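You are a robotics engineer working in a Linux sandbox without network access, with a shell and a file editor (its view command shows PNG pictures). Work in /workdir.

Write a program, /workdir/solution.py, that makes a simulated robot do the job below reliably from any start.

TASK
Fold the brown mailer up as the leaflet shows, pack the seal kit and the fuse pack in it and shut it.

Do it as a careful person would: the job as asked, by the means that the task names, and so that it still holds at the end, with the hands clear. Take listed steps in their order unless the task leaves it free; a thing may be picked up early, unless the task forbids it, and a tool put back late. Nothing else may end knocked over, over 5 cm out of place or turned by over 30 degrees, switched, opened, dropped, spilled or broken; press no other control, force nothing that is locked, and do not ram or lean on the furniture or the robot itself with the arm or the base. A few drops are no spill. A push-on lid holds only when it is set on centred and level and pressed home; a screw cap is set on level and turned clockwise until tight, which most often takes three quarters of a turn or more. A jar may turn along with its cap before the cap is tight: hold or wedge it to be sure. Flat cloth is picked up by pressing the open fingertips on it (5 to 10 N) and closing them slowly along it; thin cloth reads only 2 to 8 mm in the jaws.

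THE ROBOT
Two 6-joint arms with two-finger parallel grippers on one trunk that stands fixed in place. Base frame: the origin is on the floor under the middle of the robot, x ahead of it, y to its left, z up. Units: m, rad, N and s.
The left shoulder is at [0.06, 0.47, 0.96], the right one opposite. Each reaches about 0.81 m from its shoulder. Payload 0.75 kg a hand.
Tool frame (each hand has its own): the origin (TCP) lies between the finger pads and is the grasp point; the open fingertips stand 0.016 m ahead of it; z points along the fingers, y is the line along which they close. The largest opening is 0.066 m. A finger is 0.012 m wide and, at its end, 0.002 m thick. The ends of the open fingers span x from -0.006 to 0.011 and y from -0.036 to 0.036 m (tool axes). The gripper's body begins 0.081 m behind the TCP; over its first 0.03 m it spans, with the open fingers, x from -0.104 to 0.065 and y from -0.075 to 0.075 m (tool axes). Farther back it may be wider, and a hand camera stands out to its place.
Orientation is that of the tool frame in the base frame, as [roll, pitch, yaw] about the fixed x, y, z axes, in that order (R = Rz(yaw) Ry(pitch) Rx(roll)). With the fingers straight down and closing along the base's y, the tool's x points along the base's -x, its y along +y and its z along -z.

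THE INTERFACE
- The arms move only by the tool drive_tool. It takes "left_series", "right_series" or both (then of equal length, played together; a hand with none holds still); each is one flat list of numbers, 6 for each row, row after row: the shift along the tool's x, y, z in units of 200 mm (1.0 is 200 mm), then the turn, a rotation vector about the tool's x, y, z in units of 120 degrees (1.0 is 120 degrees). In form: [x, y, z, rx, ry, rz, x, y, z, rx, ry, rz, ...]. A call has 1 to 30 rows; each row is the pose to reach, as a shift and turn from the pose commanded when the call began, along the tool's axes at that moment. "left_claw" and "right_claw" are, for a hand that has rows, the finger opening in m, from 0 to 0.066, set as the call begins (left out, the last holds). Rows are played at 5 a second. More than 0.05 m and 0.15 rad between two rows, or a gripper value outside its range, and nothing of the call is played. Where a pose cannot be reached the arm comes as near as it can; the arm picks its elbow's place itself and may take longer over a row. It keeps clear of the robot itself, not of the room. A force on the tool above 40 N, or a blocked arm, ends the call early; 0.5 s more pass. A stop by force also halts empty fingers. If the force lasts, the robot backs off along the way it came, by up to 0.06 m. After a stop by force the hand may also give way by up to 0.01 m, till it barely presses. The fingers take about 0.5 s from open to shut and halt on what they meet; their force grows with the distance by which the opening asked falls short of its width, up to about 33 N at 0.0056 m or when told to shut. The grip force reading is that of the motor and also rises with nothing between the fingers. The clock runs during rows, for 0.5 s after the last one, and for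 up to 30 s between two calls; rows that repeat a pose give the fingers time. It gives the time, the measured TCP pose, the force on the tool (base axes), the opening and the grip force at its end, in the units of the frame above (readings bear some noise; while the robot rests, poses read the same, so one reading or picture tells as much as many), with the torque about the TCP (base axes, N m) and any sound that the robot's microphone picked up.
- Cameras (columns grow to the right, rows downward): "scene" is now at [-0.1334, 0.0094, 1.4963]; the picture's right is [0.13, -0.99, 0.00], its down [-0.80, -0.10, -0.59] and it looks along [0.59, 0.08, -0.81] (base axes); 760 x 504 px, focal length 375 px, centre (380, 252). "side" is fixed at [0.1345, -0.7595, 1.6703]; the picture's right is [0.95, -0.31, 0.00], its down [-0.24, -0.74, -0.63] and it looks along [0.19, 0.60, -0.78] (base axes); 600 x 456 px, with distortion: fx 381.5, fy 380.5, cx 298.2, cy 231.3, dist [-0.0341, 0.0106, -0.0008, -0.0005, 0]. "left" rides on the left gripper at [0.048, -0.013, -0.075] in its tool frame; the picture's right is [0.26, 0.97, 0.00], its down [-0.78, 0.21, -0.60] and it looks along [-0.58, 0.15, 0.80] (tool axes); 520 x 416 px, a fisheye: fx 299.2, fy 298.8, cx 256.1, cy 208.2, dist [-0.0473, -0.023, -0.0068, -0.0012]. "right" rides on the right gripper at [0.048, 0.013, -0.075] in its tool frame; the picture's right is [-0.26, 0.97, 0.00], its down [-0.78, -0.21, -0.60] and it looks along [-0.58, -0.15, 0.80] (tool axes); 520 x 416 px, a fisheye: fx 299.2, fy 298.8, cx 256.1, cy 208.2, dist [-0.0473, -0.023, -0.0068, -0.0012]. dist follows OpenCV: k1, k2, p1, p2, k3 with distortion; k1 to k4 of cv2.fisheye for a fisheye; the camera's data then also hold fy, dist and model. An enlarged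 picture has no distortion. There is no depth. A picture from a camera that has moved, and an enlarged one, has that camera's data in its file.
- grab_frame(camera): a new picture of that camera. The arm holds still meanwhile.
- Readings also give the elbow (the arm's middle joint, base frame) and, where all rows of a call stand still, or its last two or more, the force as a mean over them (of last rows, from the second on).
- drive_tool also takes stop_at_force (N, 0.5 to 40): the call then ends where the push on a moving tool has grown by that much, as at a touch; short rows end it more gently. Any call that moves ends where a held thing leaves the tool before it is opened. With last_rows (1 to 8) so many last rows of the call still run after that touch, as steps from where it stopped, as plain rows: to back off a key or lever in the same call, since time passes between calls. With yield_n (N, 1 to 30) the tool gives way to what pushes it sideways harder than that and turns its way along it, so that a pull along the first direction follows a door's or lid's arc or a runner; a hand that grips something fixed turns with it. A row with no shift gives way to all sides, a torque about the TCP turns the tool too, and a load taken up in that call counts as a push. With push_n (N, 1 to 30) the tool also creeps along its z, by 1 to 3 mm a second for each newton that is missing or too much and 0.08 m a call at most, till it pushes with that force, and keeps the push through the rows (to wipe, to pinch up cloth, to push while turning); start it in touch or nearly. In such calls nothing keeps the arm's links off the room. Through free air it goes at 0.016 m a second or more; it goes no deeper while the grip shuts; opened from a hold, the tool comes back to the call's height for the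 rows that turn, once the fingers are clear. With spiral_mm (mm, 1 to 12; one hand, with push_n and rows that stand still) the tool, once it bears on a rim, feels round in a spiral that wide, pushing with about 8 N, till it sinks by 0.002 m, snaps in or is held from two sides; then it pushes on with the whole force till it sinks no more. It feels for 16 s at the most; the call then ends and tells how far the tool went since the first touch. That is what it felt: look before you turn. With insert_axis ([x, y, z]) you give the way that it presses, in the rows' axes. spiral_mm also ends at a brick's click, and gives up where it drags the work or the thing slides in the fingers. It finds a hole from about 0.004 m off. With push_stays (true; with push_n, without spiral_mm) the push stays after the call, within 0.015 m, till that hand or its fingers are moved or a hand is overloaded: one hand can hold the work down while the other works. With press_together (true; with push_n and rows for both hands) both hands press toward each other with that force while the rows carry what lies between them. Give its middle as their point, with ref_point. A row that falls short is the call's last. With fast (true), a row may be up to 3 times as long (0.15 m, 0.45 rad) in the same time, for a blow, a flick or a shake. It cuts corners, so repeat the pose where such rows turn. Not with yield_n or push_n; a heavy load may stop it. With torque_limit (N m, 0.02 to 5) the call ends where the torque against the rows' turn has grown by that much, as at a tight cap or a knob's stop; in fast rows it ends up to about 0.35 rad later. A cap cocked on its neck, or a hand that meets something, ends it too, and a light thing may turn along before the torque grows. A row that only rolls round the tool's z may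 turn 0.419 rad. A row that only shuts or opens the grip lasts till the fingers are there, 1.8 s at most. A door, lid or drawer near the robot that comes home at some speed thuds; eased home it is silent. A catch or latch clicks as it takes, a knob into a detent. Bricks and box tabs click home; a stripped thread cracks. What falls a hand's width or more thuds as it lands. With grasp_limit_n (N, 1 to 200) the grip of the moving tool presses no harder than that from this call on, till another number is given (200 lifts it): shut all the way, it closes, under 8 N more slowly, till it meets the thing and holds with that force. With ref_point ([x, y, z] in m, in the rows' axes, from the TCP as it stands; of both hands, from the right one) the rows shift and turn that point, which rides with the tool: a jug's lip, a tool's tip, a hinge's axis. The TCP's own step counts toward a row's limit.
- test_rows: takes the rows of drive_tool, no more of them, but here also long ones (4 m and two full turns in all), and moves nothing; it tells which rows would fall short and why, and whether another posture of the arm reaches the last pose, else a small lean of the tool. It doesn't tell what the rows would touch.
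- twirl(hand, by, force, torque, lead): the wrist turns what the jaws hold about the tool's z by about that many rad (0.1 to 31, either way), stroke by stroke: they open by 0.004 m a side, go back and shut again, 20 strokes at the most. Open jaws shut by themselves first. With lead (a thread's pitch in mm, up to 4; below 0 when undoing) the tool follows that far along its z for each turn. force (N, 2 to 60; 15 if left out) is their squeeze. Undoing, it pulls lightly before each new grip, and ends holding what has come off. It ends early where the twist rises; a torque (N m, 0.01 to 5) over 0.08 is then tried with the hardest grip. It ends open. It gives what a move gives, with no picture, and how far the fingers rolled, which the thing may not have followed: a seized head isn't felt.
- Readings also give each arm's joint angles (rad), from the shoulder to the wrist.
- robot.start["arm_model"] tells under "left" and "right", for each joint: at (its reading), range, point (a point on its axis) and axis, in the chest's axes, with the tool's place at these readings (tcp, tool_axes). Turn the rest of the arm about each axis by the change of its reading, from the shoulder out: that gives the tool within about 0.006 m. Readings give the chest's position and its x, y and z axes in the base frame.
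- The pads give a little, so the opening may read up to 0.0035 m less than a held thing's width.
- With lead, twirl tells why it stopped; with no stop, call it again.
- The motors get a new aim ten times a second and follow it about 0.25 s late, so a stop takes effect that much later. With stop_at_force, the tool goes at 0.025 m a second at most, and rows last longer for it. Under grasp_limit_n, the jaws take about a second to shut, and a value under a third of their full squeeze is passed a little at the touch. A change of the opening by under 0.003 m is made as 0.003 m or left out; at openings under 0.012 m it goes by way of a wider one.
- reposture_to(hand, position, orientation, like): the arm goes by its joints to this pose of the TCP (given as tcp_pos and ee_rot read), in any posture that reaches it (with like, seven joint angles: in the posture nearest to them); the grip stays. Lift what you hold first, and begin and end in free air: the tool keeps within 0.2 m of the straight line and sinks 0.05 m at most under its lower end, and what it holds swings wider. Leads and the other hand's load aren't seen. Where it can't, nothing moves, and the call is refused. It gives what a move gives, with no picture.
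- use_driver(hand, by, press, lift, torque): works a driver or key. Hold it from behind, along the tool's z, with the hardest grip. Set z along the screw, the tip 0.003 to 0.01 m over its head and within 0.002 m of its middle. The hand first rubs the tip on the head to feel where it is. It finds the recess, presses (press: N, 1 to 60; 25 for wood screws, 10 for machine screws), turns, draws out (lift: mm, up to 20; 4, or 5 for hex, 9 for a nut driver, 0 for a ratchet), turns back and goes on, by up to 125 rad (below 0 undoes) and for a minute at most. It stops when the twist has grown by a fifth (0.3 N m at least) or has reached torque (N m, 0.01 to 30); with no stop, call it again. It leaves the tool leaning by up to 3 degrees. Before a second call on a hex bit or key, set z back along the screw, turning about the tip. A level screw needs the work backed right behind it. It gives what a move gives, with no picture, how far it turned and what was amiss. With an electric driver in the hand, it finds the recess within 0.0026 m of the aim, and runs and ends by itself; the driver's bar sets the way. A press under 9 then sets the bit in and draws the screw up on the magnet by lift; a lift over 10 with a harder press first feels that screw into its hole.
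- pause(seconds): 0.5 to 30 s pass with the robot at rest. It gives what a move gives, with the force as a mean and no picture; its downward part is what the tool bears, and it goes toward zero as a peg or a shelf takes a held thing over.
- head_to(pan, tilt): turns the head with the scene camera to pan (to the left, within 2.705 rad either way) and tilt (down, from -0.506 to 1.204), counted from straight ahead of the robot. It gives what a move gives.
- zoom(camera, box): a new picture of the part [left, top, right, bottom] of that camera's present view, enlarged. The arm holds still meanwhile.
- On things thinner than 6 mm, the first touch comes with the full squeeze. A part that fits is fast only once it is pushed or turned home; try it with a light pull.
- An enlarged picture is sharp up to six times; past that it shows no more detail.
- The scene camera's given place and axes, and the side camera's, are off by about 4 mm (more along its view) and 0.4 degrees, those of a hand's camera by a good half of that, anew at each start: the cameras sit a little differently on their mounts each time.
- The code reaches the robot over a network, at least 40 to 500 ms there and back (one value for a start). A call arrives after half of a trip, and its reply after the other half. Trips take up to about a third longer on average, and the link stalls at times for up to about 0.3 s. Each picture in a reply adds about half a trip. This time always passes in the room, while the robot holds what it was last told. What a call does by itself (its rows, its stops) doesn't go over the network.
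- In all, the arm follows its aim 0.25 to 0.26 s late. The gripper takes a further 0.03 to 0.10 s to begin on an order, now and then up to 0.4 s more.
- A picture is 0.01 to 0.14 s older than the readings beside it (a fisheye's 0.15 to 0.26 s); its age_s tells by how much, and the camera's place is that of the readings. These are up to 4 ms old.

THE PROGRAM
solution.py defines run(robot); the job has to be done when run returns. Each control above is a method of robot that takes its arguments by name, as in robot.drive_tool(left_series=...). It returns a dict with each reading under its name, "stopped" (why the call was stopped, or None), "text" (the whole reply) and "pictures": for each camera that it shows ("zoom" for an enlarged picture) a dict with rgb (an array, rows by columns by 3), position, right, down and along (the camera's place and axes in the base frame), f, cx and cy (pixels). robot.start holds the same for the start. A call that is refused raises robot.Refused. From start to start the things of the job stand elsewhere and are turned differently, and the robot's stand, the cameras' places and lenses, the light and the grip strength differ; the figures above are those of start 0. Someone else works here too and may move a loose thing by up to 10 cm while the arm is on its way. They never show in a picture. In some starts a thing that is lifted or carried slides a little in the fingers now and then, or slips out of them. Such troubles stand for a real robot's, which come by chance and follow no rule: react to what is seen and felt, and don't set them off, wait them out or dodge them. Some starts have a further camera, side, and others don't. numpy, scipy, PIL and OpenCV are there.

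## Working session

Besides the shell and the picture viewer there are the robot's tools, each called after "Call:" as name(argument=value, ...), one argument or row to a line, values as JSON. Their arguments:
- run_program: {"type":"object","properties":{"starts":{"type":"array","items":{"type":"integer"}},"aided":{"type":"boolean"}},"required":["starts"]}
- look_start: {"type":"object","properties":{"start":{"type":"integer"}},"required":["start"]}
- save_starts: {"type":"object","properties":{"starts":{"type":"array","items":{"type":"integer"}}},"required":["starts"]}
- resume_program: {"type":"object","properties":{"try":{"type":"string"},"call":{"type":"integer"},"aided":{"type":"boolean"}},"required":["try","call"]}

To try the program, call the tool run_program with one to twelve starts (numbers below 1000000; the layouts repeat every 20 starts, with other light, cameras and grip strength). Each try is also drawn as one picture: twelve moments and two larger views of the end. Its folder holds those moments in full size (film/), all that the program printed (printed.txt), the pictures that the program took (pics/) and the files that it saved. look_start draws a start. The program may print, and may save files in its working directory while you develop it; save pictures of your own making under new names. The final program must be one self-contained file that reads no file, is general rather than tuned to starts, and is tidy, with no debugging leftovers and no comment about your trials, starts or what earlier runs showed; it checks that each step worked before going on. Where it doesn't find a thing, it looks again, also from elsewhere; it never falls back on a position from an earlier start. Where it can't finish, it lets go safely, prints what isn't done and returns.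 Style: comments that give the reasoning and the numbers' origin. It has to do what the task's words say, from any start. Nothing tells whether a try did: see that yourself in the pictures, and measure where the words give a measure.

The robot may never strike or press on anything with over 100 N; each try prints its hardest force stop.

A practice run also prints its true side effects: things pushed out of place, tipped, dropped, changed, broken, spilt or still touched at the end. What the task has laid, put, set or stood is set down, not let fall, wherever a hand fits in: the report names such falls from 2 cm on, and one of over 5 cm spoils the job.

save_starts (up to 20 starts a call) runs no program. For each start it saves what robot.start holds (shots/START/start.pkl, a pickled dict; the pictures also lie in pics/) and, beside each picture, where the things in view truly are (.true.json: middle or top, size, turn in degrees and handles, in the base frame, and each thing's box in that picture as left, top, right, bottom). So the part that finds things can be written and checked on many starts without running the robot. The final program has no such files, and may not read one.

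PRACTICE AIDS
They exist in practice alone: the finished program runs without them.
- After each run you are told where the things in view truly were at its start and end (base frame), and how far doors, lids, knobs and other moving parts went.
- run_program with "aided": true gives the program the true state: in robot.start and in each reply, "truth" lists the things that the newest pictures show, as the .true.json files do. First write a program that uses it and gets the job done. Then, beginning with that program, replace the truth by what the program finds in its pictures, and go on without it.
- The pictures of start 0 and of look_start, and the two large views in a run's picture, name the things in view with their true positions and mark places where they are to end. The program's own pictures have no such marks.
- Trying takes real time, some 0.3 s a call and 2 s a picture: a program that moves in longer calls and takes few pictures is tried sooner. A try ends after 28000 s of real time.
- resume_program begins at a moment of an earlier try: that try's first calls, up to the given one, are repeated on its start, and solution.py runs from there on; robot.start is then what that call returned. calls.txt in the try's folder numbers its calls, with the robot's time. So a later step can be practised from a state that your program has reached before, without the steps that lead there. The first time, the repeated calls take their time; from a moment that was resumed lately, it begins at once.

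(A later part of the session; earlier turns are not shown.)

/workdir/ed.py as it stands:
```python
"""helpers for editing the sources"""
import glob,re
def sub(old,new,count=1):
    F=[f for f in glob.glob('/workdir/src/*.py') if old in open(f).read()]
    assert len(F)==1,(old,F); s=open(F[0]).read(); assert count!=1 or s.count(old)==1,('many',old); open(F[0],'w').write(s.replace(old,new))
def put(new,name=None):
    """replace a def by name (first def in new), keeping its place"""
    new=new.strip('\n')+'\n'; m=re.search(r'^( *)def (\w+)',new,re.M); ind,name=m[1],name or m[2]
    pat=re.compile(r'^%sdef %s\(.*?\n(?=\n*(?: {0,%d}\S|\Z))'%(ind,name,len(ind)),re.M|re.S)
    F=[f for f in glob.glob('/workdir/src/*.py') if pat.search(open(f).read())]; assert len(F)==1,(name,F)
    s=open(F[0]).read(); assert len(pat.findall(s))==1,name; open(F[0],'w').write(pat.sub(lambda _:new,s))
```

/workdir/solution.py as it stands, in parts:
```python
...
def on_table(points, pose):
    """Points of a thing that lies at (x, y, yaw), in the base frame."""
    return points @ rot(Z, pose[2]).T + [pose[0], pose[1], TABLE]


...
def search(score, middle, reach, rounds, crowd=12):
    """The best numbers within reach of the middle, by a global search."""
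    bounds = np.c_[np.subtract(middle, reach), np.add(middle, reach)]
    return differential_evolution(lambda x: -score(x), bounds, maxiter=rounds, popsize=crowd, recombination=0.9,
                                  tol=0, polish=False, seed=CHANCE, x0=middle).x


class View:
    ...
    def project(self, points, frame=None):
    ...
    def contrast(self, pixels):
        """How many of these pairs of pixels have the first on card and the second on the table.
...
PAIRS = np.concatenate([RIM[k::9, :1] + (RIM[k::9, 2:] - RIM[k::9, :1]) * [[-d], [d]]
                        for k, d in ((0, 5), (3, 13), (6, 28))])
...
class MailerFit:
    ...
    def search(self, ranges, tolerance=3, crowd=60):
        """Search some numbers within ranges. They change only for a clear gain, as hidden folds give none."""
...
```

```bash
        corner = (near + low, S) if (p - near)[1] * SIDE[hand] > 0 else (p + high, R)
        try:
            self.go(hand, (p + 8 * Z, R), (p + low, R), corner, (near + high, S), (below + high, S), (q + 8 * Z, S),
                    speed=100, laden=True)
        except Failed:
            if self.holds(hand, name):  # put it back before the hand lets go
                rise = (p + high - self.arms[hand].aim()[0])[2]
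                self.go(hand, *self.withdraw(hand, up=rise), (p + high, R), (p, R), speed=60)
            raise
        self.go(hand, (q, S, -2 * Z), speed=12)
        self.tell('set')
        self.arms.grip([hand], self.arms[hand].width + 9)
        self.leave([hand], up=90 - level)

    # ----- Getting ready

    def is_calibrated(self):
        return bool(self.state)

    def calibrate(self):
        """Show each hand's camera the flat blank, with the wrist in all the ways the job needs."""
        tour = (((290, 90, 100), DOWN), ((380, 150, 90), ALONG), ((470, 110, 110), ASKEW),
                ((470, 200, 100), outward(40, rot(Z, -120) @ DOWN)), ((320, 190, 80), outward(48, rot(Z, 20) @ DOWN)),
                ((340, 170, 150), nearward(50, outward(95, ACROSS))), ((380, 30, 140), outward(50, ACROSS)))
        view, pose = self.sight.blank()
        # The tour is shifted toward the middle of the blank, which lies at u = 85.
        sightings, aside = [Sighting(view)], np.clip(on_table(85 * X, pose)[1] / 2, -60, 60)
        for hand in SIDE:
            for point, A in tour:
                p, R = mirrored(hand, point, A)
                p = p + [0, aside, TABLE]
                self.go(hand, (p, within_reach(hand, p, R)), swing=[0], claw=OPEN, speed=220)
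                sightings.append(self.sight.from_hand(hand))
            self.stand_back([hand])
        if abs(self.sight.blank()[1] - pose).max() > 1:
            raise Failed('the blank was moved')
        pose, errors = adjust(sightings, pose)
        self.sight.twist = errors[None][0]
        for hand in SIDE:
            self.arms[hand].offset, self.arms[hand].shift = errors[hand][1:]
        self.state = dict(zip(FIRST_PLACE, pose), **dict.fromkeys(list(PANELS)[1:], 0.0))

    def margin(self, side):
        """How far to one side the table must be clear for the blank, 232 wide each way, and for the hands."""
        return max(325, side * self.state['y'] + 255)

    def is_aside(self, name):
        pose = self.sight.find(name)
        side = np.sign(pose[1])
        return (side * carton_body(CARTONS[name], pose)[:, 1]).min() > self.margin(side) - 5

    def clear_away(self, name):
        pose = self.sight.find(name)
        side = np.sign(pose[1])
        self.carry(name, pose, (420, side * (self.margin(side) + 70), 90))

    def is_placed(self):
        self.state.update(zip(POSE, self.sight.blank()[1]))
        return self.is_at(FIRST_PLACE)

    def slide_blank(self):
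        """Clamp the flat blank between two fingertips at the ends of its back ears, and slide it.

        Fingertips on its face would not move it: it clings to the table as much as to them.
        """
        def clamp(hand, t, gap, height, squeeze=0, load=0):
            """The inner fingertip so far from the ear's end, at the share t of the way."""
            state = {key: self.state[key] + t * (FIRST_PLACE[key] - self.state[key]) for key in FIRST_PLACE}
            p, _, force = self.at(hand, (78, 150 + gap, table[hand] + height), DOWN,
                                  force=(0, -squeeze, -load), state=state)
            R = rot(Z, state['yaw'] / 2) @ mirrored(hand, p, outward(8, DOWN))[1]
            R = within_reach(hand, p - SIDE[hand] * R[:, 1] * OPEN / 2, R)
            return p - SIDE[hand] * R[:, 1] * OPEN / 2, R, force

        # Feel for the table, close in along it, then raise the ears a little so that the tips run free.
        table = dict.fromkeys(SIDE, 0)
        self.enter(lambda h: [clamp(h, 0, 10, 80), clamp(h, 0, 9, 6)])
        self.both(lambda h: [clamp(h, 0, 8, -1, 0, 5)], speed=12)
        table = {hand: self.tip(hand, -OPEN / 2)[2] for hand in SIDE}
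        self.both(lambda h: [clamp(h, 0, 8, 0, 0, 1), clamp(h, 0, 0, 0, 3, 1), clamp(h, 0, 0, 0, 7, 1),
                             clamp(h, 0, 0, 0, 7, 3)], speed=12)
        self.both(lambda h: [clamp(h, t, -0.5, 7, 7) for t in steps(0, 1, 0.34)], speed=44)
        self.both(lambda h: [clamp(h, 1, 0, 5, 3), clamp(h, 1, 10, 5), clamp(h, 1, 12, 50)], speed=60)
        self.leave()

    # ----- The back and front walls

    def pry(self, hand, A, finger, u, hinge, radius, angle, dwell=0):
        """Lift a flat flap by friction: push on its edge toward its crease and rise along its arc.

        A push of 8 N gives enough friction against a fresh crease. A crease yields from 20 degrees
        on, so the flap stays far enough up for a fingertip to get under it. Gives the table's
        height as it was felt.
        """
        edge, shift = np.array([u, hinge + radius, 0.0]), -finger * OPEN / 2

        def to(point, inward=0, down=0):
            return self.at(hand, point, A, shift, (0, -inward, -down))

        self.enter(lambda _: [to(edge + [0, 7, 70]), to(edge + [0, 7, 5])], [hand])
        self.go(hand, to(edge + [0, 6, -1], 0, 5), speed=12)
        edge[2] = self.tip(hand, shift)[2]
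        self.tell('  z %.1f' % edge[2])
        # A light load keeps the tip on the table, or it would ride over the edge.
        self.go(hand, to(edge + 6 * Y, 0, 1), to(edge, 1, 1), to(edge, 4, 1), to(edge, 8, 1), to(edge, 8, 4), speed=10)
        self.tell('  met %s' % (self.tip(hand, shift) - edge).round(1))
        edge = self.tip(hand, shift)
        arc = [to(edge + radius * np.array([0, cos(a) - 1, sin(a)]), 8 * cos(a)) for a in steps(0, angle, 230 / radius)]
        self.go(hand, *[to(edge + z * Z, 8) for z in (0, 0.3, 0.6, 1, 2)], *arc[1:], speed=21, dwell=dwell)
        self.go(hand, to(edge + [0, 15, radius * sin(angle)]), speed=45)
        self.tell('pried')
        return edge[2]

    def on_ear(self, hand, wall, angle, width=THICK, push=0, out=25, state=None):
        """Jaws round an ear, one fingertip behind the card, with its wall at an angle.

        The ear is a stiff handle for its wall. It is bent by tilt, and the hand comes at it by
        rise from the wall's free edge, so that the gripper's body stays off the table all the way.
        """
        way = WAY[wall]
        tilt = np.interp(angle, [14, 30, 105, 148, 175], [42, 30, -14, -28, -44])
        rise = np.interp(angle, [14, 50, 75, 105, 148, 175], [8, 36, 38, 36, 28, 22])
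        fold = rot(Y, -way * angle)
        A = fold @ rot(Z, -way * rise) @ outward(90 - tilt, FACING[wall])
        point = fold @ [way * 45, END + out * cos(tilt), out * sin(tilt) - THICK / 2]
        return self.at(hand, point + [way * WALL, 0, THICK / 2], A, way * width / 2, fold[:, 2] * push, state)

    def lift_wall(self, wall, hand='left'):
        """Pry up an ear, slide a finger under it, pinch it and stand its wall up. The hand keeps its hold."""
        way = WAY[wall]

        def ramp(u, v, w):
            return self.at(hand, (way * u, v, w), outward(48, FACING[wall]), way * 20)

        self.hold_down(OTHER[hand], 3 * way, -38, outward(10, DOWN if wall == 'back' else TURNED))
        low = self.pry(hand, outward(10, FACING[wall]), -way, way * 80, END, 55, 46) + 7
        self.go(hand, ramp(94, 175, 30), ramp(94, 160, low), claw=40, swing=[0])
        self.go(hand, ramp(94, 140, low), ramp(98, 124, 14), self.on_ear(hand, wall, 0, 40), speed=35)
        self.go(hand, self.on_ear(hand, wall, 0, 14), claw=14)
        self.go(hand, self.on_ear(hand, wall, 0))
        self.pinch([hand], 'ear')
        # From 65 degrees on, the lid lies against the holding hand. 4 N more bend it back, which
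        # makes room for the hands over the box.
        self.go(hand, *[self.on_ear(hand, wall, a, push=spring(wall, a) / 32 + 4 * (way * a > 65))
                        for a in steps(14, 98, 12)], speed=60, dwell=10)
        self.tell('lifted')
        self.go(hand, self.on_ear(hand, wall, 84, push=1), speed=60)
        self.state.update({wall: 81, 'lid': -19})
        self.leave([OTHER[hand]], up=90)
        self.look_at_wall(wall, {wall: (70, 92), 'lid': (-50, 20)})

    def look_at_wall(self, wall, *loose):
        self.look(*loose, *[{'%s %s ear' % (hand, wall): (-30, 40)} for hand in SIDE])

    def is_raised(self, wall):
        self.look_at_wall(wall, *WALLS)
        return self.state[wall] > 68 and self.is_at(WORK_PLACE)

    def raise_wall(self, wall):
        """Take a wall by both ears, carry the mailer to the work place, and overbend the wall.

        Bent as far as the hands can and held till the crease has relaxed, it stays at about 80 degrees.
        """
        hands = list(SIDE)
        if self.state[wall] < 30:
            self.lift_wall(wall, hands.pop(0))
        now = self.state[wall]

        def turn(*stages, speed=60):
            """Through (angle, force); the force goes down through the wall, and keeps the floor on the table."""
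            self.both(lambda h: [(*self.on_ear(h, wall, angle, state=WORK_PLACE)[:2], -down * Z)
                                 for angle, down in stages], speed=speed)

        self.enter(lambda h: [self.on_ear(h, wall, now, out=out) for out in (90, 25)], hands, 50)
        self.pinch(hands, 'ear')
        self.tell('both')
        turn((84, 0))
        self.state.update(WORK_PLACE)
        self.tell('carried')
        turn((96, 1), (108, 2), (120, 3), (130, 4))
        turn((145, 7), (160, 11), speed=30)
        self.tell('pushed')
        self.arms.wait(12)
        self.tell('over')
        turn((140, 3), (126, 2), (112, 1), (98, 0), (84, 0))
        self.arms.grip(SIDE, 24)
        self.both(lambda h: [self.on_ear(h, wall, 84, out=85, state=WORK_PLACE)])
        self.leave()

    # ----- The ears and side walls

    def look_at_side(self, hand):
        self.look_at_box({hand + ' outer': (0, 92), hand + ' inner': (0, 140)},
                         *[{ear: (-20, 130)} for ear in ears(hand)])

    def ears_in(self, hand):
        """Whether the ears are so far in that the rising side wall takes them along."""
        return min(self.state[ear] for ear in ears(hand)) > 50

    def fold_ears(self, hand, last, dwell):
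        """Push each ear round from outside with the shut fingertips, up to the last angle."""
        self.enter(lambda _: [self.at(hand, (0, 200, 60), outward(54, DOWN))], [hand], 0)
        for wall, way in WAY.items():
            A = outward(54, rot(Z, 13 - 7 * way) @ DOWN)
            ear, tilt = '%s %s ear' % (hand, wall), rot(Y, way * (90 - self.state[wall]))

            def behind(angle, r=30, push=0):
                """The tips behind the ear, r from its crease."""
                along, normal = tilt @ [-way * sin(angle), cos(angle), 0], tilt @ [-way * cos(angle), -sin(angle), 0]
                point = [way * WALL, END, 0] + tilt @ Z * 28 + r * along - np.interp(angle, [0, 90], [8, 3]) * normal
                return self.at(hand, point, rot(Z, way * np.interp(angle, [110, 160], [0, 14])) @ A,
                               force=normal * push)

            first = min(self.state[ear], 0) - 15
            self.go(hand, self.at(hand, (0, 200, 60), A), self.at(hand, (way * 90, 170, 32), A), speed=180)
            self.go(hand, behind(first, 66), behind(first, 38),
                    *[behind(a, 30, spring(ear, max(a, 0)) / 30) for a in steps(first, last, 15)[1:]],
                    speed=50, dwell=dwell)
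            self.tell('ear')
            self.go(hand, behind(90, 30, 0.5), behind(70, 45), behind(50, 75), self.at(hand, (0, 200, 60), A))
            self.state.update({ear: 0.6 * last, wall: 90 if self.locked else 70})
        self.leave([hand])
        self.look_at_side(hand)
        if not self.ears_in(hand):
            raise Failed('the %s ears did not stay in' % hand)

    def lift_side(self, hand):
        """Pry up the side flap's edge, slide a finger under it and push the outer wall upright.

        The pry is kept small: a crease that has been bent far is soft, and would fold instead of
        the outer wall's.
        """
        def to(v, z, lean):
            return self.at(hand, (0, v, z), nearward(max(0, 16 - lean / 2), outward(lean, DOWN)), -20)

        low = self.pry(hand, outward(10, DOWN), 1, 0, 164, 65, 40, dwell=5) + 6
        self.go(hand, to(245, 25, 48), to(238, low, 48), claw=40, swing=[0])
        self.go(hand, to(210, low, 48), to(195, 20, 48), speed=40)
        self.go(hand, *[to(SIDE_WALL + r * cos(a), r * sin(a), lean) for a, r, lean in
                        ((25, 88, 45), (45, 84, 34), (65, 84, 25), (82, 84, 18), (97, 84, 12))], speed=80, dwell=10)
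        self.go(hand, to(125, 84, 15), to(160, 110, 25), to(200, 120, 25), to(250, 90, 25))
        self.expect(hand, {'outer': 46, 'top': 5, 'inner': 12})
        self.look_at_side(hand)
        if self.state[hand + ' outer'] < 25:
            raise Failed('the %s side wall did not come up' % hand)

    def over_side(self, hand, v, z, lean, width, push=0, down=0):
        """Open jaws astride the side wall, the inner fingertip at (v, z)."""
        clear = np.interp(lean, [20, 60], [7, 0])  # of the lid
        return self.at(hand, (-1 - clear, v, z), outward(lean, nearward(4 + clear, DOWN)), width / 2, (0, -push, -down))

    def sweep(self, hand):
        """Push the outer wall against the ears, fold the inner wall level over the box, and hold it so."""
        def to(v, z, lean, *force):
            return self.over_side(hand, v, z, lean, 40, *force)

        if self.state[hand + ' top'] + self.state[hand + ' inner'] < 60:
            self.go(hand, to(205, 50, 33), claw=40)
            self.go(hand, to(150, 57, 33), to(120, 78, 33, 1), to(100, 86, 33, 1.5), speed=70)
            self.go(hand, to(80, 88, 33, 1.5), to(68, 80, 33, 1.5, 1.5), to(69, 67, 40, 1, 2.5), speed=35)
        else:  # a flap that is curled already stands lower
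            self.go(hand, to(160, 70, 45), claw=40)
            self.go(hand, to(115, 72, 45), to(75, 76, 45, 1.5), to(69, 67, 40, 1, 1), speed=35)
        if not self.locked:  # ease off the ears, so that their walls can be squared
            self.go(hand, to(79, 67, 40, -0.5, 2.5), speed=35)
        self.tell('held %s' % self.tip(hand, 20).round(1))

    def square(self, hand):
        """Pull the front wall upright, then the back wall by its ear, and keep hold of that.

        The inner wall passes only with both at 80 to 90 degrees: lower, the ears stand up in its
        way, and farther in, the walls squeeze it. The half-rolled flap keeps the front wall up.
        """
        self.go(hand, *self.withdraw(hand, up=30), self.at(hand, (0, 110, 90), outward(15, ASKEW)))
        for wall, v, lean in (('front', 80, 15), ('back', 117, 48)):
            way, ear, now = WAY[wall], self.state['%s %s ear' % (hand, wall)] * (v > END), self.state[wall]

            def to(angle, back=0, pull=0, down=0):
                tilt = rot(Y, way * (90 - angle)) @ rot(Z, way * ear)
                A = rot(Y, -way * (5 + (90 - angle) / 4)) @ tilt @ outward(lean, ALONG)
                point = [way * WALL, END, THICK / 2] + tilt @ [0, v - END, 44] - back * A[:, 2]
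                return self.at(hand, point, A, force=(-way * pull, 0, -down))

            self.go(hand, to(now, 50), to(now), swing=[0], claw=30, speed=150)
            self.pinch([hand], wall + ' wall')
            self.go(hand, to(now, 0, 0, 12), to(85, 0, 1, 12), speed=25, dwell=2)
            self.tell('pulled')
            if wall == 'front':
                self.go(hand, to(88, 0, 1))
                self.arms.grip([hand], 30)
                self.go(hand, to(88, 45))

    def roll_in(self, hand):
        """Roll the inner wall over the ears and down into the box."""
        def to(*where):
            return self.over_side(hand, *where)

        # Of the two creases at the wall's top, the outer one is the stiffer. Left to themselves the
        # inner one would take the whole fold and the tabs would hang short of their slots, so the
        # outer one is broken first with the flat of the finger.
        helper = OTHER[hand]
        self.arms.grip([hand], 32)
        self.go(hand, to(86.5, 71, 66, 32, 3, 3), to(86.5, 64, 66, 32, 3, 8), speed=15)
        self.tell('down %s' % self.tip(hand, 16).round(1))
        self.go(hand, to(86.5, 62, 66, 32, 4, 13), speed=15, dwell=30)
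        self.tell('bent %s' % self.tip(hand, 16).round(1))
        self.go(hand, to(84, 64, 60, 32, 1, 3), to(72, 60, 35, 32, 0, 2), to(70, 48, 15, 32, 0, 2), speed=30)
        self.tell('over %s' % self.tip(hand, 16).round(1))
        # The other hand lets go of the ear or the floor: the box must be free to slide in the pinch.
        if self.arms[helper].width > 0.8:
            self.go(helper, self.arms[helper].aim())
            self.arms.grip([helper], 30)
            self.leave([helper], back=60, up=60)
        else:
            self.go(helper, *self.withdraw(helper, up=20),
                    *[self.at(helper, (0, v, 88), outward(14, ASKEW)) for v in (70, 160)])
            self.leave([helper])
        self.go(hand, to(69, 32, -9, 32, 0, 2), speed=30)

    def lock(self, hand):
        """Pinch the inner wall to the outer one, then drag it down in a light grip till both tabs click.

        The hand leans inward, so that the pinch lifts the tabs over the floor instead of jamming them on it.
        """
        low = self.over_side(hand, 69, 20, -9, 32, 0, 1)
        for _ in range(TRIES):
            self.go(hand, low, speed=30)
            self.tell('low')
            self.arms.grip([hand], 0)
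            self.arms.wait(3)  # the tabs only creep
            self.tell('pinched')
            self.arms.grip([hand], 0, limit=5)
            p, R = self.arms[hand].pose()[0], low[1]
            self.go(hand, (p, R), (p - 2 * Z, R, -6 * Z), (p - 4 * Z, R, -12 * Z), speed=10, dwell=2)
            self.go(hand, (p - 4 * Z, R))
            self.tell('dragged')
            self.arms.grip([hand], 32)
            if self.arms.clicks >= 2:
                break
        self.arms.grip([hand], OPEN)
        self.leave([hand], up=90)

    def is_locked(self, hand):
        """Whether both tabs were heard to click and the wall stands up by itself."""
        if self.arms.clicks < 2:
            self.look_at_side(hand)
            return False
        self.state.update(front=90, back=90)
        self.expect(hand, {'outer': 90, 'top': 81, 'inner': 98, 'front ear': 90, 'back ear': 90})
        self.look({'lid': (-50, 20)}, {hand + ' outer': (0, 92)})
        self.arms.clicks = 0
        if self.state[hand + ' outer'] > 80:
            self.locked.append(hand)
        return hand in self.locked

    def fold_side(self, hand):
        """Ears in, outer wall up, inner wall rolled in, while the other hand holds the floor."""
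        holder = OTHER[hand]
        self.centre()
        self.hold_down(holder, -5, 35, nearward(4, outward(14, ASKEW)))
        if self.state[hand + ' outer'] < 25:
            if not self.ears_in(hand):
                # Walls that are still loose give way if their ears are pushed far.
                self.fold_ears(hand, *((150, 20) if self.locked else (128, 5)))
            self.lift_side(hand)
        else:
            self.enter(lambda _: [self.over_side(hand, 230, 80, 33, 40)], [hand], 40)
        self.sweep(hand)
        if not self.locked:
            self.square(holder)
        self.roll_in(hand)
        self.lock(hand)

    # ----- Packing

    def in_box(self, name):
        """Whether a carton shows in the box, lying along it at its level."""
        pose = [self.state[key] for key in POSE]
        front_wall = on_table(corners((-WALL - 3, -100, 0), (4 - WALL, 100, HEIGHT + 4)), pose)
        return self.sight.carton(name, np.add(pose, (0, 0, 90)), 30, LEVEL[name], [front_wall]) is not None

    def is_packed(self, name):
        self.look()
        return self.in_box(name)

    def pack(self, name):
        self.centre()
        middle = self.at('left', (2, 0, 0), DOWN)[0]
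        self.carry(name, self.sight.find(name), (*middle[:2], self.state['yaw'] + 90), LEVEL[name])

    # ----- Shutting

    def on_wing(self, hand, lid, wing, slant, splay, out=0, push=0, shut=0):
        """Jaws round a wing, 38 mm from its crease, with lid and wing at these angles.

        The hand slants within the wing's plane, and splays out of it to keep clear of the other one.
        """
        fold = nearward(lid, rot(Z, wing))
        A = fold @ outward(slant, nearward(-splay - wing / 6.5, ALONG))
        point = on_lid(lid, 83, WING) + fold @ (38 * Y) - out * A[:, 2]
        return self.at(hand, point, A, force=-push * fold[:, 0] - nearward(lid, shut * X))

    def fold_wings(self):
        """Pinch both wings, fold them in and lower the lid by them till the side walls hold them in."""
        lid, wing = self.state['lid'] + self.state['back'] - 90, {hand: self.state[hand + ' wing'] for hand in SIDE}
        slant = np.interp(lid, [-10, 5], [35, 4])
        self.enter(lambda h: [self.on_wing(h, lid, wing[h], slant, min(lid + 12, 0), out) for out in (50, 0)], claw=36)
        self.both(lambda h: [self.on_wing(h, max(lid, -18), wing[h], 0.7 * slant, -6)], speed=60)
        self.pinch(SIDE, 'wing')
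        fold = [(5, a, 3, 0, 0, spring('left wing', a) / 38, 0.5) for a in steps(20, 96, 20) if a > min(wing.values())]
        lower = [(a, 96, 2, 0, 0, 2.4, 1) for a in steps(15, 55, 10)] + [(54, 89, 2, -9, 0, 0, 0.5)]
        self.both(lambda h: [self.on_wing(h, *way) for way in [(-8, wing[h], 8, -4)] + fold + lower], speed=50)
        self.state.update({'lid': 52, 'left wing': 88, 'right wing': 88})
        self.tell('in')

    def leave_wing(self, hand):
        self.arms.grip([hand], 26)
        p, R, _ = self.on_wing(hand, 54, 89, 2, -9, 40)
        self.go(hand, (p, R), speed=60)
        self.go(hand, (p + [0, 110 * SIDE[hand], 10], nearward(-20, R)), speed=90)

    def tuck_in(self, hand='left'):
        """Fold the tuck flap and guide it in behind the front wall, while the other hand lowers the lid.

        The lid would spring open, so one hand or the other holds it all the time. The flap clears
        the front wall only when folded past 104 degrees; once it is in, its friction holds the lid.
        """
        holder = OTHER[hand]

        def gripping(lid, tuck, out=0, lead=0):
            """Jaws round the end of the flap, from the side."""
            A = nearward(lid + tuck + lead, rot(Z, -tuck / 15) @ outward(100, ACROSS))
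            return self.at(hand, on_lid(lid, LID, 71 + out) + nearward(lid + tuck, 26 * Z), A)

        def pushing(lid, tuck, off=0, push=0):
            """Shut fingertips on the middle of the flap's outer face."""
            point = on_lid(lid, LID, 5) + nearward(lid + tuck, (4 + off, 0, 36))
            return self.at(hand, point, nearward(36, outward(14, rot(Z, 45) @ DOWN)), force=nearward(78, -push * Z))

        def atop(lid, up=0, push=0):
            return self.at(holder, on_lid(lid, 48, 10, -4 - up), outward(32, DOWN), force=nearward(lid, -push * X))

        def on_hinge(up=0, push=0):
            return self.at(holder, (WALL + 4, -8, HEIGHT + 6 + up), outward(32, DOWN), force=-push * Z)

        def together(*stages, dwell=0):
            """Through (lid, tuck, push on the flap, push on the lid); the two pushes about balance."""
            self.arms.move({hand: [pushing(lid - 2, tuck, 0, push) for lid, tuck, push, _ in stages],
                            holder: [atop(lid, 0, press) for lid, _, _, press in stages]}, speed=25, dwell=dwell)

        # Change over from the wings to the flap; the light box turns a little when one hand lets go.
        self.leave_wing(hand)
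        self.go(hand, self.at(hand, (-40, 200, 130), outward(40, DOWN)), swing=[0], claw=40, speed=150)
        self.look({'lid': (47, 57), 'tuck': (-4, 4)})
        self.go(hand, gripping(53, 0, 90), gripping(53, 0), swing=[0], speed=150)
        self.pinch([hand], 'tuck flap')
        self.leave_wing(holder)
        # Break the flap's crease. That would tip the box, so its back wall is held down.
        self.go(holder, self.at(holder, (30, 160, 160), outward(35, DOWN)), on_hinge(60), on_hinge(10),
                swing=[0], claw=0, speed=150)
        self.go(holder, on_hinge(0, 8), speed=15)
        self.tell('held')
        self.go(hand, *[gripping(46, a, 0, min(a / 4, 10)) for a in steps(10, 102, 18)], speed=60, dwell=25)
        self.tell('over')
        self.go(hand, gripping(44, 80), gripping(43, 58), speed=60)
        # Jaws cannot follow the flap into the box, so change over to pushing it.
        self.go(holder, on_hinge(15), atop(43, 14), atop(43), speed=50)
        self.arms.grip([hand], 20)
        self.go(hand, gripping(43, 58, 60), speed=60)
        self.tell('rest')
        self.enter(lambda _: [pushing(43, 55, 50), pushing(43, 55, 8)], [hand], 0)
        together((43, 58, 0, 1), (44, 72, 1, 1.5), (45, 86, 2, 2), (46, 100, 2.6, 2.5), (47, 112, 3, 3),
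                 (48, 125, 3.4, 3.5), dwell=10)
        self.tell('pushed')
        together((56, 124, 3, 5), (63, 120, 3, 6.5), (70, 112, 2.5, 7), (72, 106, 1, 7), dwell=3)
        self.tell('entered')
        self.go(hand, pushing(65, 85, 20), speed=40)
        self.tell('let')
        self.go(holder, atop(80, 0, 6), atop(89, 0, 8), speed=15, dwell=10)
        self.tell('down')
        self.state.update(lid=90, tuck=96)
        self.leave(up=50)

    def press_lid(self, hand='left'):
        """Press home a lid that is ajar with its tuck flap in."""
        def top(lid, up=0, push=0):
            return self.at(hand, on_lid(lid, 98, 10, -2 - up), outward(15, ACROSS), force=-push * Z)

        self.enter(lambda _: [top(62, 35)], [hand], 0)
        self.go(hand, top(70, 3), top(80, 0, 2), top(90, 0, 3), top(90, 0, 6), speed=30, dwell=10)
        self.leave([hand], up=60)

    def is_shut(self):
        """Whether the cartons are hidden, the lid lies level and no flap sticks out."""
        showing = self.in_box('fuse pack')
        self.look({'lid': (-45, 60 if showing else 92), 'tuck': (-5, 100)},
                  *[{hand + ' wing': (-10, 92 if showing else 25)} for hand in SIDE])
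        return (not showing and self.state['lid'] > 87
                and min(self.state[name] for name in ('tuck', 'left wing', 'right wing')) > 70)

    def shut(self):
        if self.state['tuck'] < 40:
            self.centre()
            self.fold_wings()
            self.tuck_in()
        elif self.state['lid'] > 65:
            self.press_lid()
        else:
            raise Failed('the tuck flap has not gone in')


def plan(job):
    """The steps in their order: name, check, action and what both are given."""
    return [('find the blank', job.is_calibrated, job.calibrate),
            *[('lay the %s aside' % name, job.is_aside, job.clear_away, name) for name in CARTONS],
            ('lay the blank straight', job.is_placed, job.slide_blank),
            *[('raise the %s wall' % wall, job.is_raised, job.raise_wall, wall) for wall in WAY],
            *[('fold the %s ears and side wall' % hand, job.is_locked, job.fold_side, hand) for hand in SIDE],
            *[('pack the ' + name, job.is_packed, job.pack, name) for name in CARTONS],
            ('shut the lid', job.is_shut, job.shut)]


def run(robot):
    job = Job(robot)
    left = plan(job)
    while left and job.achieve(*left[0][1:]):
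        left.pop(0)
    print('Not done: ' + '; '.join(step[0] for step in left) if left else 'The mailer is folded, packed and shut.')
EOF
cat > tmp/e.py <<'EOF'
from ed import *
sub('''"""Fold the brown mailer as the leaflet shows, pack the seal kit and the fuse pack, and shut it."""''',
'''"""Fold the brown mailer as the leaflet shows, pack the seal kit and the fuse pack, and shut it.

The leaflet: back and front wall up, ears in, outer side walls up, inner walls rolled in till their
tabs click into the floor, and last the lid shut with its wings and its tuck flap inside.

Three things shape the program:
- The fingertips lie farther off their readings than the card is thick. So the flat blank, whose
  outline is known, first serves as a calibration target for both arms and the scene camera.
- The force readings are drowned in the joints' friction, but the joints are springs. So forces are
  commanded through their stiffness instead of being felt.
- Card springs back, and the whole mailer weighs about 1 N. So folds are bent well past their angle,
  one hand holds while the other works, and each step is looked at before the next one begins.
"""''')
sub("""# Lengths are in mm and angles in degrees throughout, except for joint angles (rad) and for what
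# goes to or comes from the robot (m, rad).
TABLE = 740.0""","""# Lengths are in mm, forces in N and angles in degrees throughout, except for joint angles (rad) and
# for what goes to or comes from the robot (m, rad).
TABLE = 740.0  # the height of its top; where a millimetre matters, the fingertips feel for it""")
sub('''    def read(self, reply):
        s = -SIDE''','''    def read(self, reply):
        """The pose is read more finely than the joints, so these only choose the wrist's posture."""
        s = -SIDE''')
sub("""        self.sense = np.zeros(6)
""","""        self.sense = np.zeros(6)  # the way that each joint last moved, from -1 to 1
""")
sub('''    def pose(self):
''','''    def pose(self):
        """Where the fingertips truly are."""
''')
sub('''    def aim(self):
''','''    def aim(self):
        """Where they are meant to be."""
''')
sub('''                n = max(n, np.linalg''','''                # A row also changes the force by 6 N at most, and turns less than the robot allows.
                n = max(n, np.linalg''')
sub('''        """Follow the waypoints in straight lines; the legs listed in swing go by the joints."""''',
'''        """Follow the waypoints in straight lines (mm/s), then stay for dwell rows.

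        The legs listed in swing go by the joints. With laden, a lost hold is a failure.
        """''')
sub('''    def play(self, commands, hands, options):
''','''    def play(self, commands, hands, options):
        """One call; its rows count from the command at its beginning, in units of 200 mm and 120 degrees."""
''')
sub('''    """The moment (N mm) with which a fresh crease resists; about 45 % of a fold is elastic."""''',
'''    """The moment (N mm) with which a fresh crease resists: 1 N mm/rad for each mm of its length.

    About 45 % of a fold is elastic and springs back. Held bent, a crease relaxes within some 5 to
    15 s, and then keeps 60 %. The angles that the job expects after a fold follow from this.
    """''')
sub('''    """Points along the panels' edges. For each: its panel's number, whether it is on that panel's
    crease and, in the flat, itself, a neighbour along the edge and a neighbour outside it."""''',
'''    """Points along the panels' edges, 4 mm apart.

    For each: its panel's number; the parent's number if it is on the crease, else its own; and, in
    the flat, itself, a neighbour along the edge and a neighbour outside it.
    """''')
sub('''                if not any(owner == name and abs(p @ way[:2] - crease) < 1 for owner, way, crease, _ in PANELS.values()):
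                    rows.append((number, number if i else list(PANELS).index(parent), [(*q, THICK) for q in (p, p + along, p + out)]))''',
'''                if not any(owner == name and abs(p @ way[:2] - crease) < 1
                           for owner, way, crease, _ in PANELS.values()):
                    rows.append((number, number if i else list(PANELS).index(parent),
                                 [(*q, THICK) for q in (p, p + along, p + out)]))''')
sub('''    rays = (points[:, 0] - eye) @ R
''','''    # A point is covered if the ray to it meets a panel's plane before it, within that panel.
    rays = (points[:, 0] - eye) @ R
''')
sub('''    unfolded = np.array([abs(state.get(name, 0)) < 15 for name in PANELS])
''','''    unfolded = np.array([abs(state.get(name, 0)) < 15 for name in PANELS])  # such creases hardly show
''')
sub('''    return np.array([(x, y, z) for x in (low[0], high[0]) for y in (low[1], high[1]) for z in (low[2], high[2])], float)''',
'''    """The eight corners of a block."""
    return np.array([(x, y, z) for x in (low[0], high[0]) for y in (low[1], high[1]) for z in (low[2], high[2])], float)''')
sub('''        angle = np.minimum(np.arctan2(r, d[..., 2:]), 1.25)
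''','''        angle = np.minimum(np.arctan2(r, d[..., 2:]), 1.25)  # farther out, the lens's polynomial turns back
''')
sub('''            step = 0 * x
''','''            # Least squares that trust stray points less and less.
            step = 0 * x
''')
sub('''DECK = corners((0, -600, 813), (184, 600, 836))
PAIRS = np.concatenate([RIM[k::9, :1] + (RIM[k::9, 2:] - RIM[k::9, :1]) * [[-d], [d]] for k, d in ((0, 5), (3, 13), (6, 28))])
# How far off each thing usually is: the joints' readings (rad), an arm's base, a hand's camera and the scene camera.
''','''# The robot's own deck, which hides the near edge of the table.
DECK = corners((0, -600, 813), (184, 600, 836))
# Points just inside and outside the blank's rim; the wider pairs guide a search from farther off.
PAIRS = np.concatenate([RIM[k::9, :1] + (RIM[k::9, 2:] - RIM[k::9, :1]) * [[-d], [d]]
                        for k, d in ((0, 5), (3, 13), (6, 28))])
# How far off each thing usually is, after the robot's description: the joints' readings (rad), an
# arm's base, a hand's camera and the scene camera.
''')
sub('''    """Convex bodies that cover an arm with a margin, beginning with the two fingers."""''',
'''    """Convex bodies that cover an arm with a margin: fingers, rail, motor, cameras and links."""''')
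sub('''    def camera(self, twist, offset, shift):
''','''    def camera(self, twist, offset, shift):
        """The camera's frame, given its errors."""
''')
sub('''    def measure(self, frame, pose, reaches):
''','''    def measure(self, frame, pose, reaches):
        """Find the camera's frame relative to the blank, from a guess."""
''')
sub('''    def misfit(self, frame, pose):
''','''    def misfit(self, frame, pose):
        """How far a frame is from the measured one, in standard deviations."""
''')
sub('''    for hand in SIDE:
        twist, offset, shift = errors(x)[hand]
''','''    # First a rough search by colour, since the rim may show tens of pixels from where it is expected.
    for hand in SIDE:
        twist, offset, shift = errors(x)[hand]
''')
sub("""# Weights for the logarithms of red, green and blue. Yellow differs from brown by its green.
""","""# Their hues, blue and yellow: weights for the logarithms of red, green and blue, which cancel the
# brightness, and whether the hue is warm. Yellow differs from brown by its green.
""")
sub('''    def agreement(self):
''','''    def agreement(self):
        """The share of the model's edges that the picture shows; above 0.9 for a right fit."""
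''')
sub('''    def search(self, ranges, tolerance=3, crowd=60):
''','''    def search(self, ranges, tolerance=3, crowd=60):
        """Search some numbers within ranges. They change only for a clear gain, as hidden folds give none."""
''')
sub('''    def check_lid(self):
''','''    def check_lid(self):
        """A lid that is ajar may seem shut, with the front wall's rim taken for its edge.

        Then the true edge shows farther back, as a line all across; the print is only half as wide.
        """
''')
sub('''    def face(self, pan):
''','''    def face(self, pan):
        """Turn the head to the table. The whole picture serves to aim the enlarged ones."""
''')
sub('''    def zoom(self, points, hidden=()):
''','''    def zoom(self, points, hidden=()):
        """An enlarged view of some points, with the robot and the hidden bodies left out."""
''')
sub('''        if found.sum() < 150:
''','''        if found.sum() < 150:  # a third of the rim; the deck may hide much of it
''')
sub('''        """The mailer's pose and fold angles. Each group of loose folds is searched within its ranges."""''',
'''        """The mailer's pose and fold angles. Each group of loose folds is searched within its ranges.

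        It is looked for where it is expected, then as far off as someone may have moved it.
        """''')
sub('''        self.arms.wait(0.5)
''','''        self.arms.wait(0.5)  # a fisheye's picture is up to 0.26 s old
''')
sub('''        colour, blue = coloured(view, name), view.rgb[..., 2]
''','''        # Fit its outline to the pixels that have its hue or are white, as its label is.
        colour, blue = coloured(view, name), view.rgb[..., 2]
''')
EOF
PYTHONPATH=. python tmp/e.py
cat > build.py <<'EOF'
"""build.py: src/*.py -> solution.py, without the logging lines"""
import glob,re
src=''.join(open(f).read() for f in sorted(glob.glob('/workdir/src/*.py')))
src=re.sub(r'^ *self\.(tell\(|debug\b).*\n','',src,flags=re.M)
open('/workdir/solution.py','w').write(src)
EOF
cat > tmp/cmp.py <<'EOF'
import ast,glob,sys
def defs(d):
    t=ast.parse(''.join(open(f).read() for f in sorted(glob.glob(d+'/*.py'))))
    for n in ast.walk(t):
        if isinstance(n,(ast.Module,ast.FunctionDef,ast.ClassDef)) and ast.get_docstring(n): n.body=n.body[1:] or [ast.Pass()]
    out=set()
    for n in t.body: out|={n.name+':'+ast.unparse(m) for m in n.body} if isinstance(n,ast.ClassDef) else {ast.unparse(n)}
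    return out
a,b=defs(sys.argv[1]),defs('src')
for s in a-b: print('OLD',s.split('\n')[0])
for s in b-a: print('NEW',s.split('\n')[0])
EOF
python tmp/cmp.py bak/src_pretidy; python build.py; wc -l solution.py; awk 'length>120{print FILENAME": "FNR": "length}' solution.py; python -m pyflakes solution.py 2>&1 | head; python -c "
import solution as s; print(len(s.RIM))"
```

```text
1522 solution.py
solution.py: 502: 125
solution.py: 718: 125
python3.13: No module named pyflakes
506
```

```bash
cd /workdir && python tmp/cmp.py bak/src_pretidy; python build.py; wc -l solution.py; awk 'length>120{print FNR": "$0}' solution.py; grep -n "a third of the rim" solution.py; ls runs | sort -V | tail -2
```

```text
1522 solution.py
502:         crowd = length + np.bincount(np.r_[first, second], np.r_[overlap * length[second], overlap * length[first]], len(at))
718:         rough = search(lambda pose: view.contrast(view.project(on_table(PAIRS, pose))), (330, 0, 0), (180, 280, 55), 40, 150)
720:        if found.sum() < 150:  # a third of the rim; the deck may hide much of it
091_start21
092_start21
```

```bash
cd /workdir && cat > tmp/e.py <<'EOF'
from ed import *
sub("""        crowd = length + np.bincount(np.r_[first, second], np.r_[overlap * length[second], overlap * length[first]], len(at))
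""","""        shared = np.r_[overlap * length[second], overlap * length[first]]
        crowd = length + np.bincount(np.r_[first, second], shared, len(at))
""")
sub("""        rough = search(lambda pose: view.contrast(view.project(on_table(PAIRS, pose))), (330, 0, 0), (180, 280, 55), 40, 150)
""","""        rough = search(lambda pose: view.contrast(view.project(on_table(PAIRS, pose))),
                       (330, 0, 0), (180, 280, 55), 40, 150)
""")
sub("# a third of the rim; the deck may hide much of it","# of some 500 points; the deck may hide many")
EOF
PYTHONPATH=. python tmp/e.py && python build.py && python -c "import solution" && grep -nE "tell|debug|truth" solution.py; cp -r src bak/src_093
```

```text
563:    """A picture of the flat blank, which tells where its camera truly was."""
```

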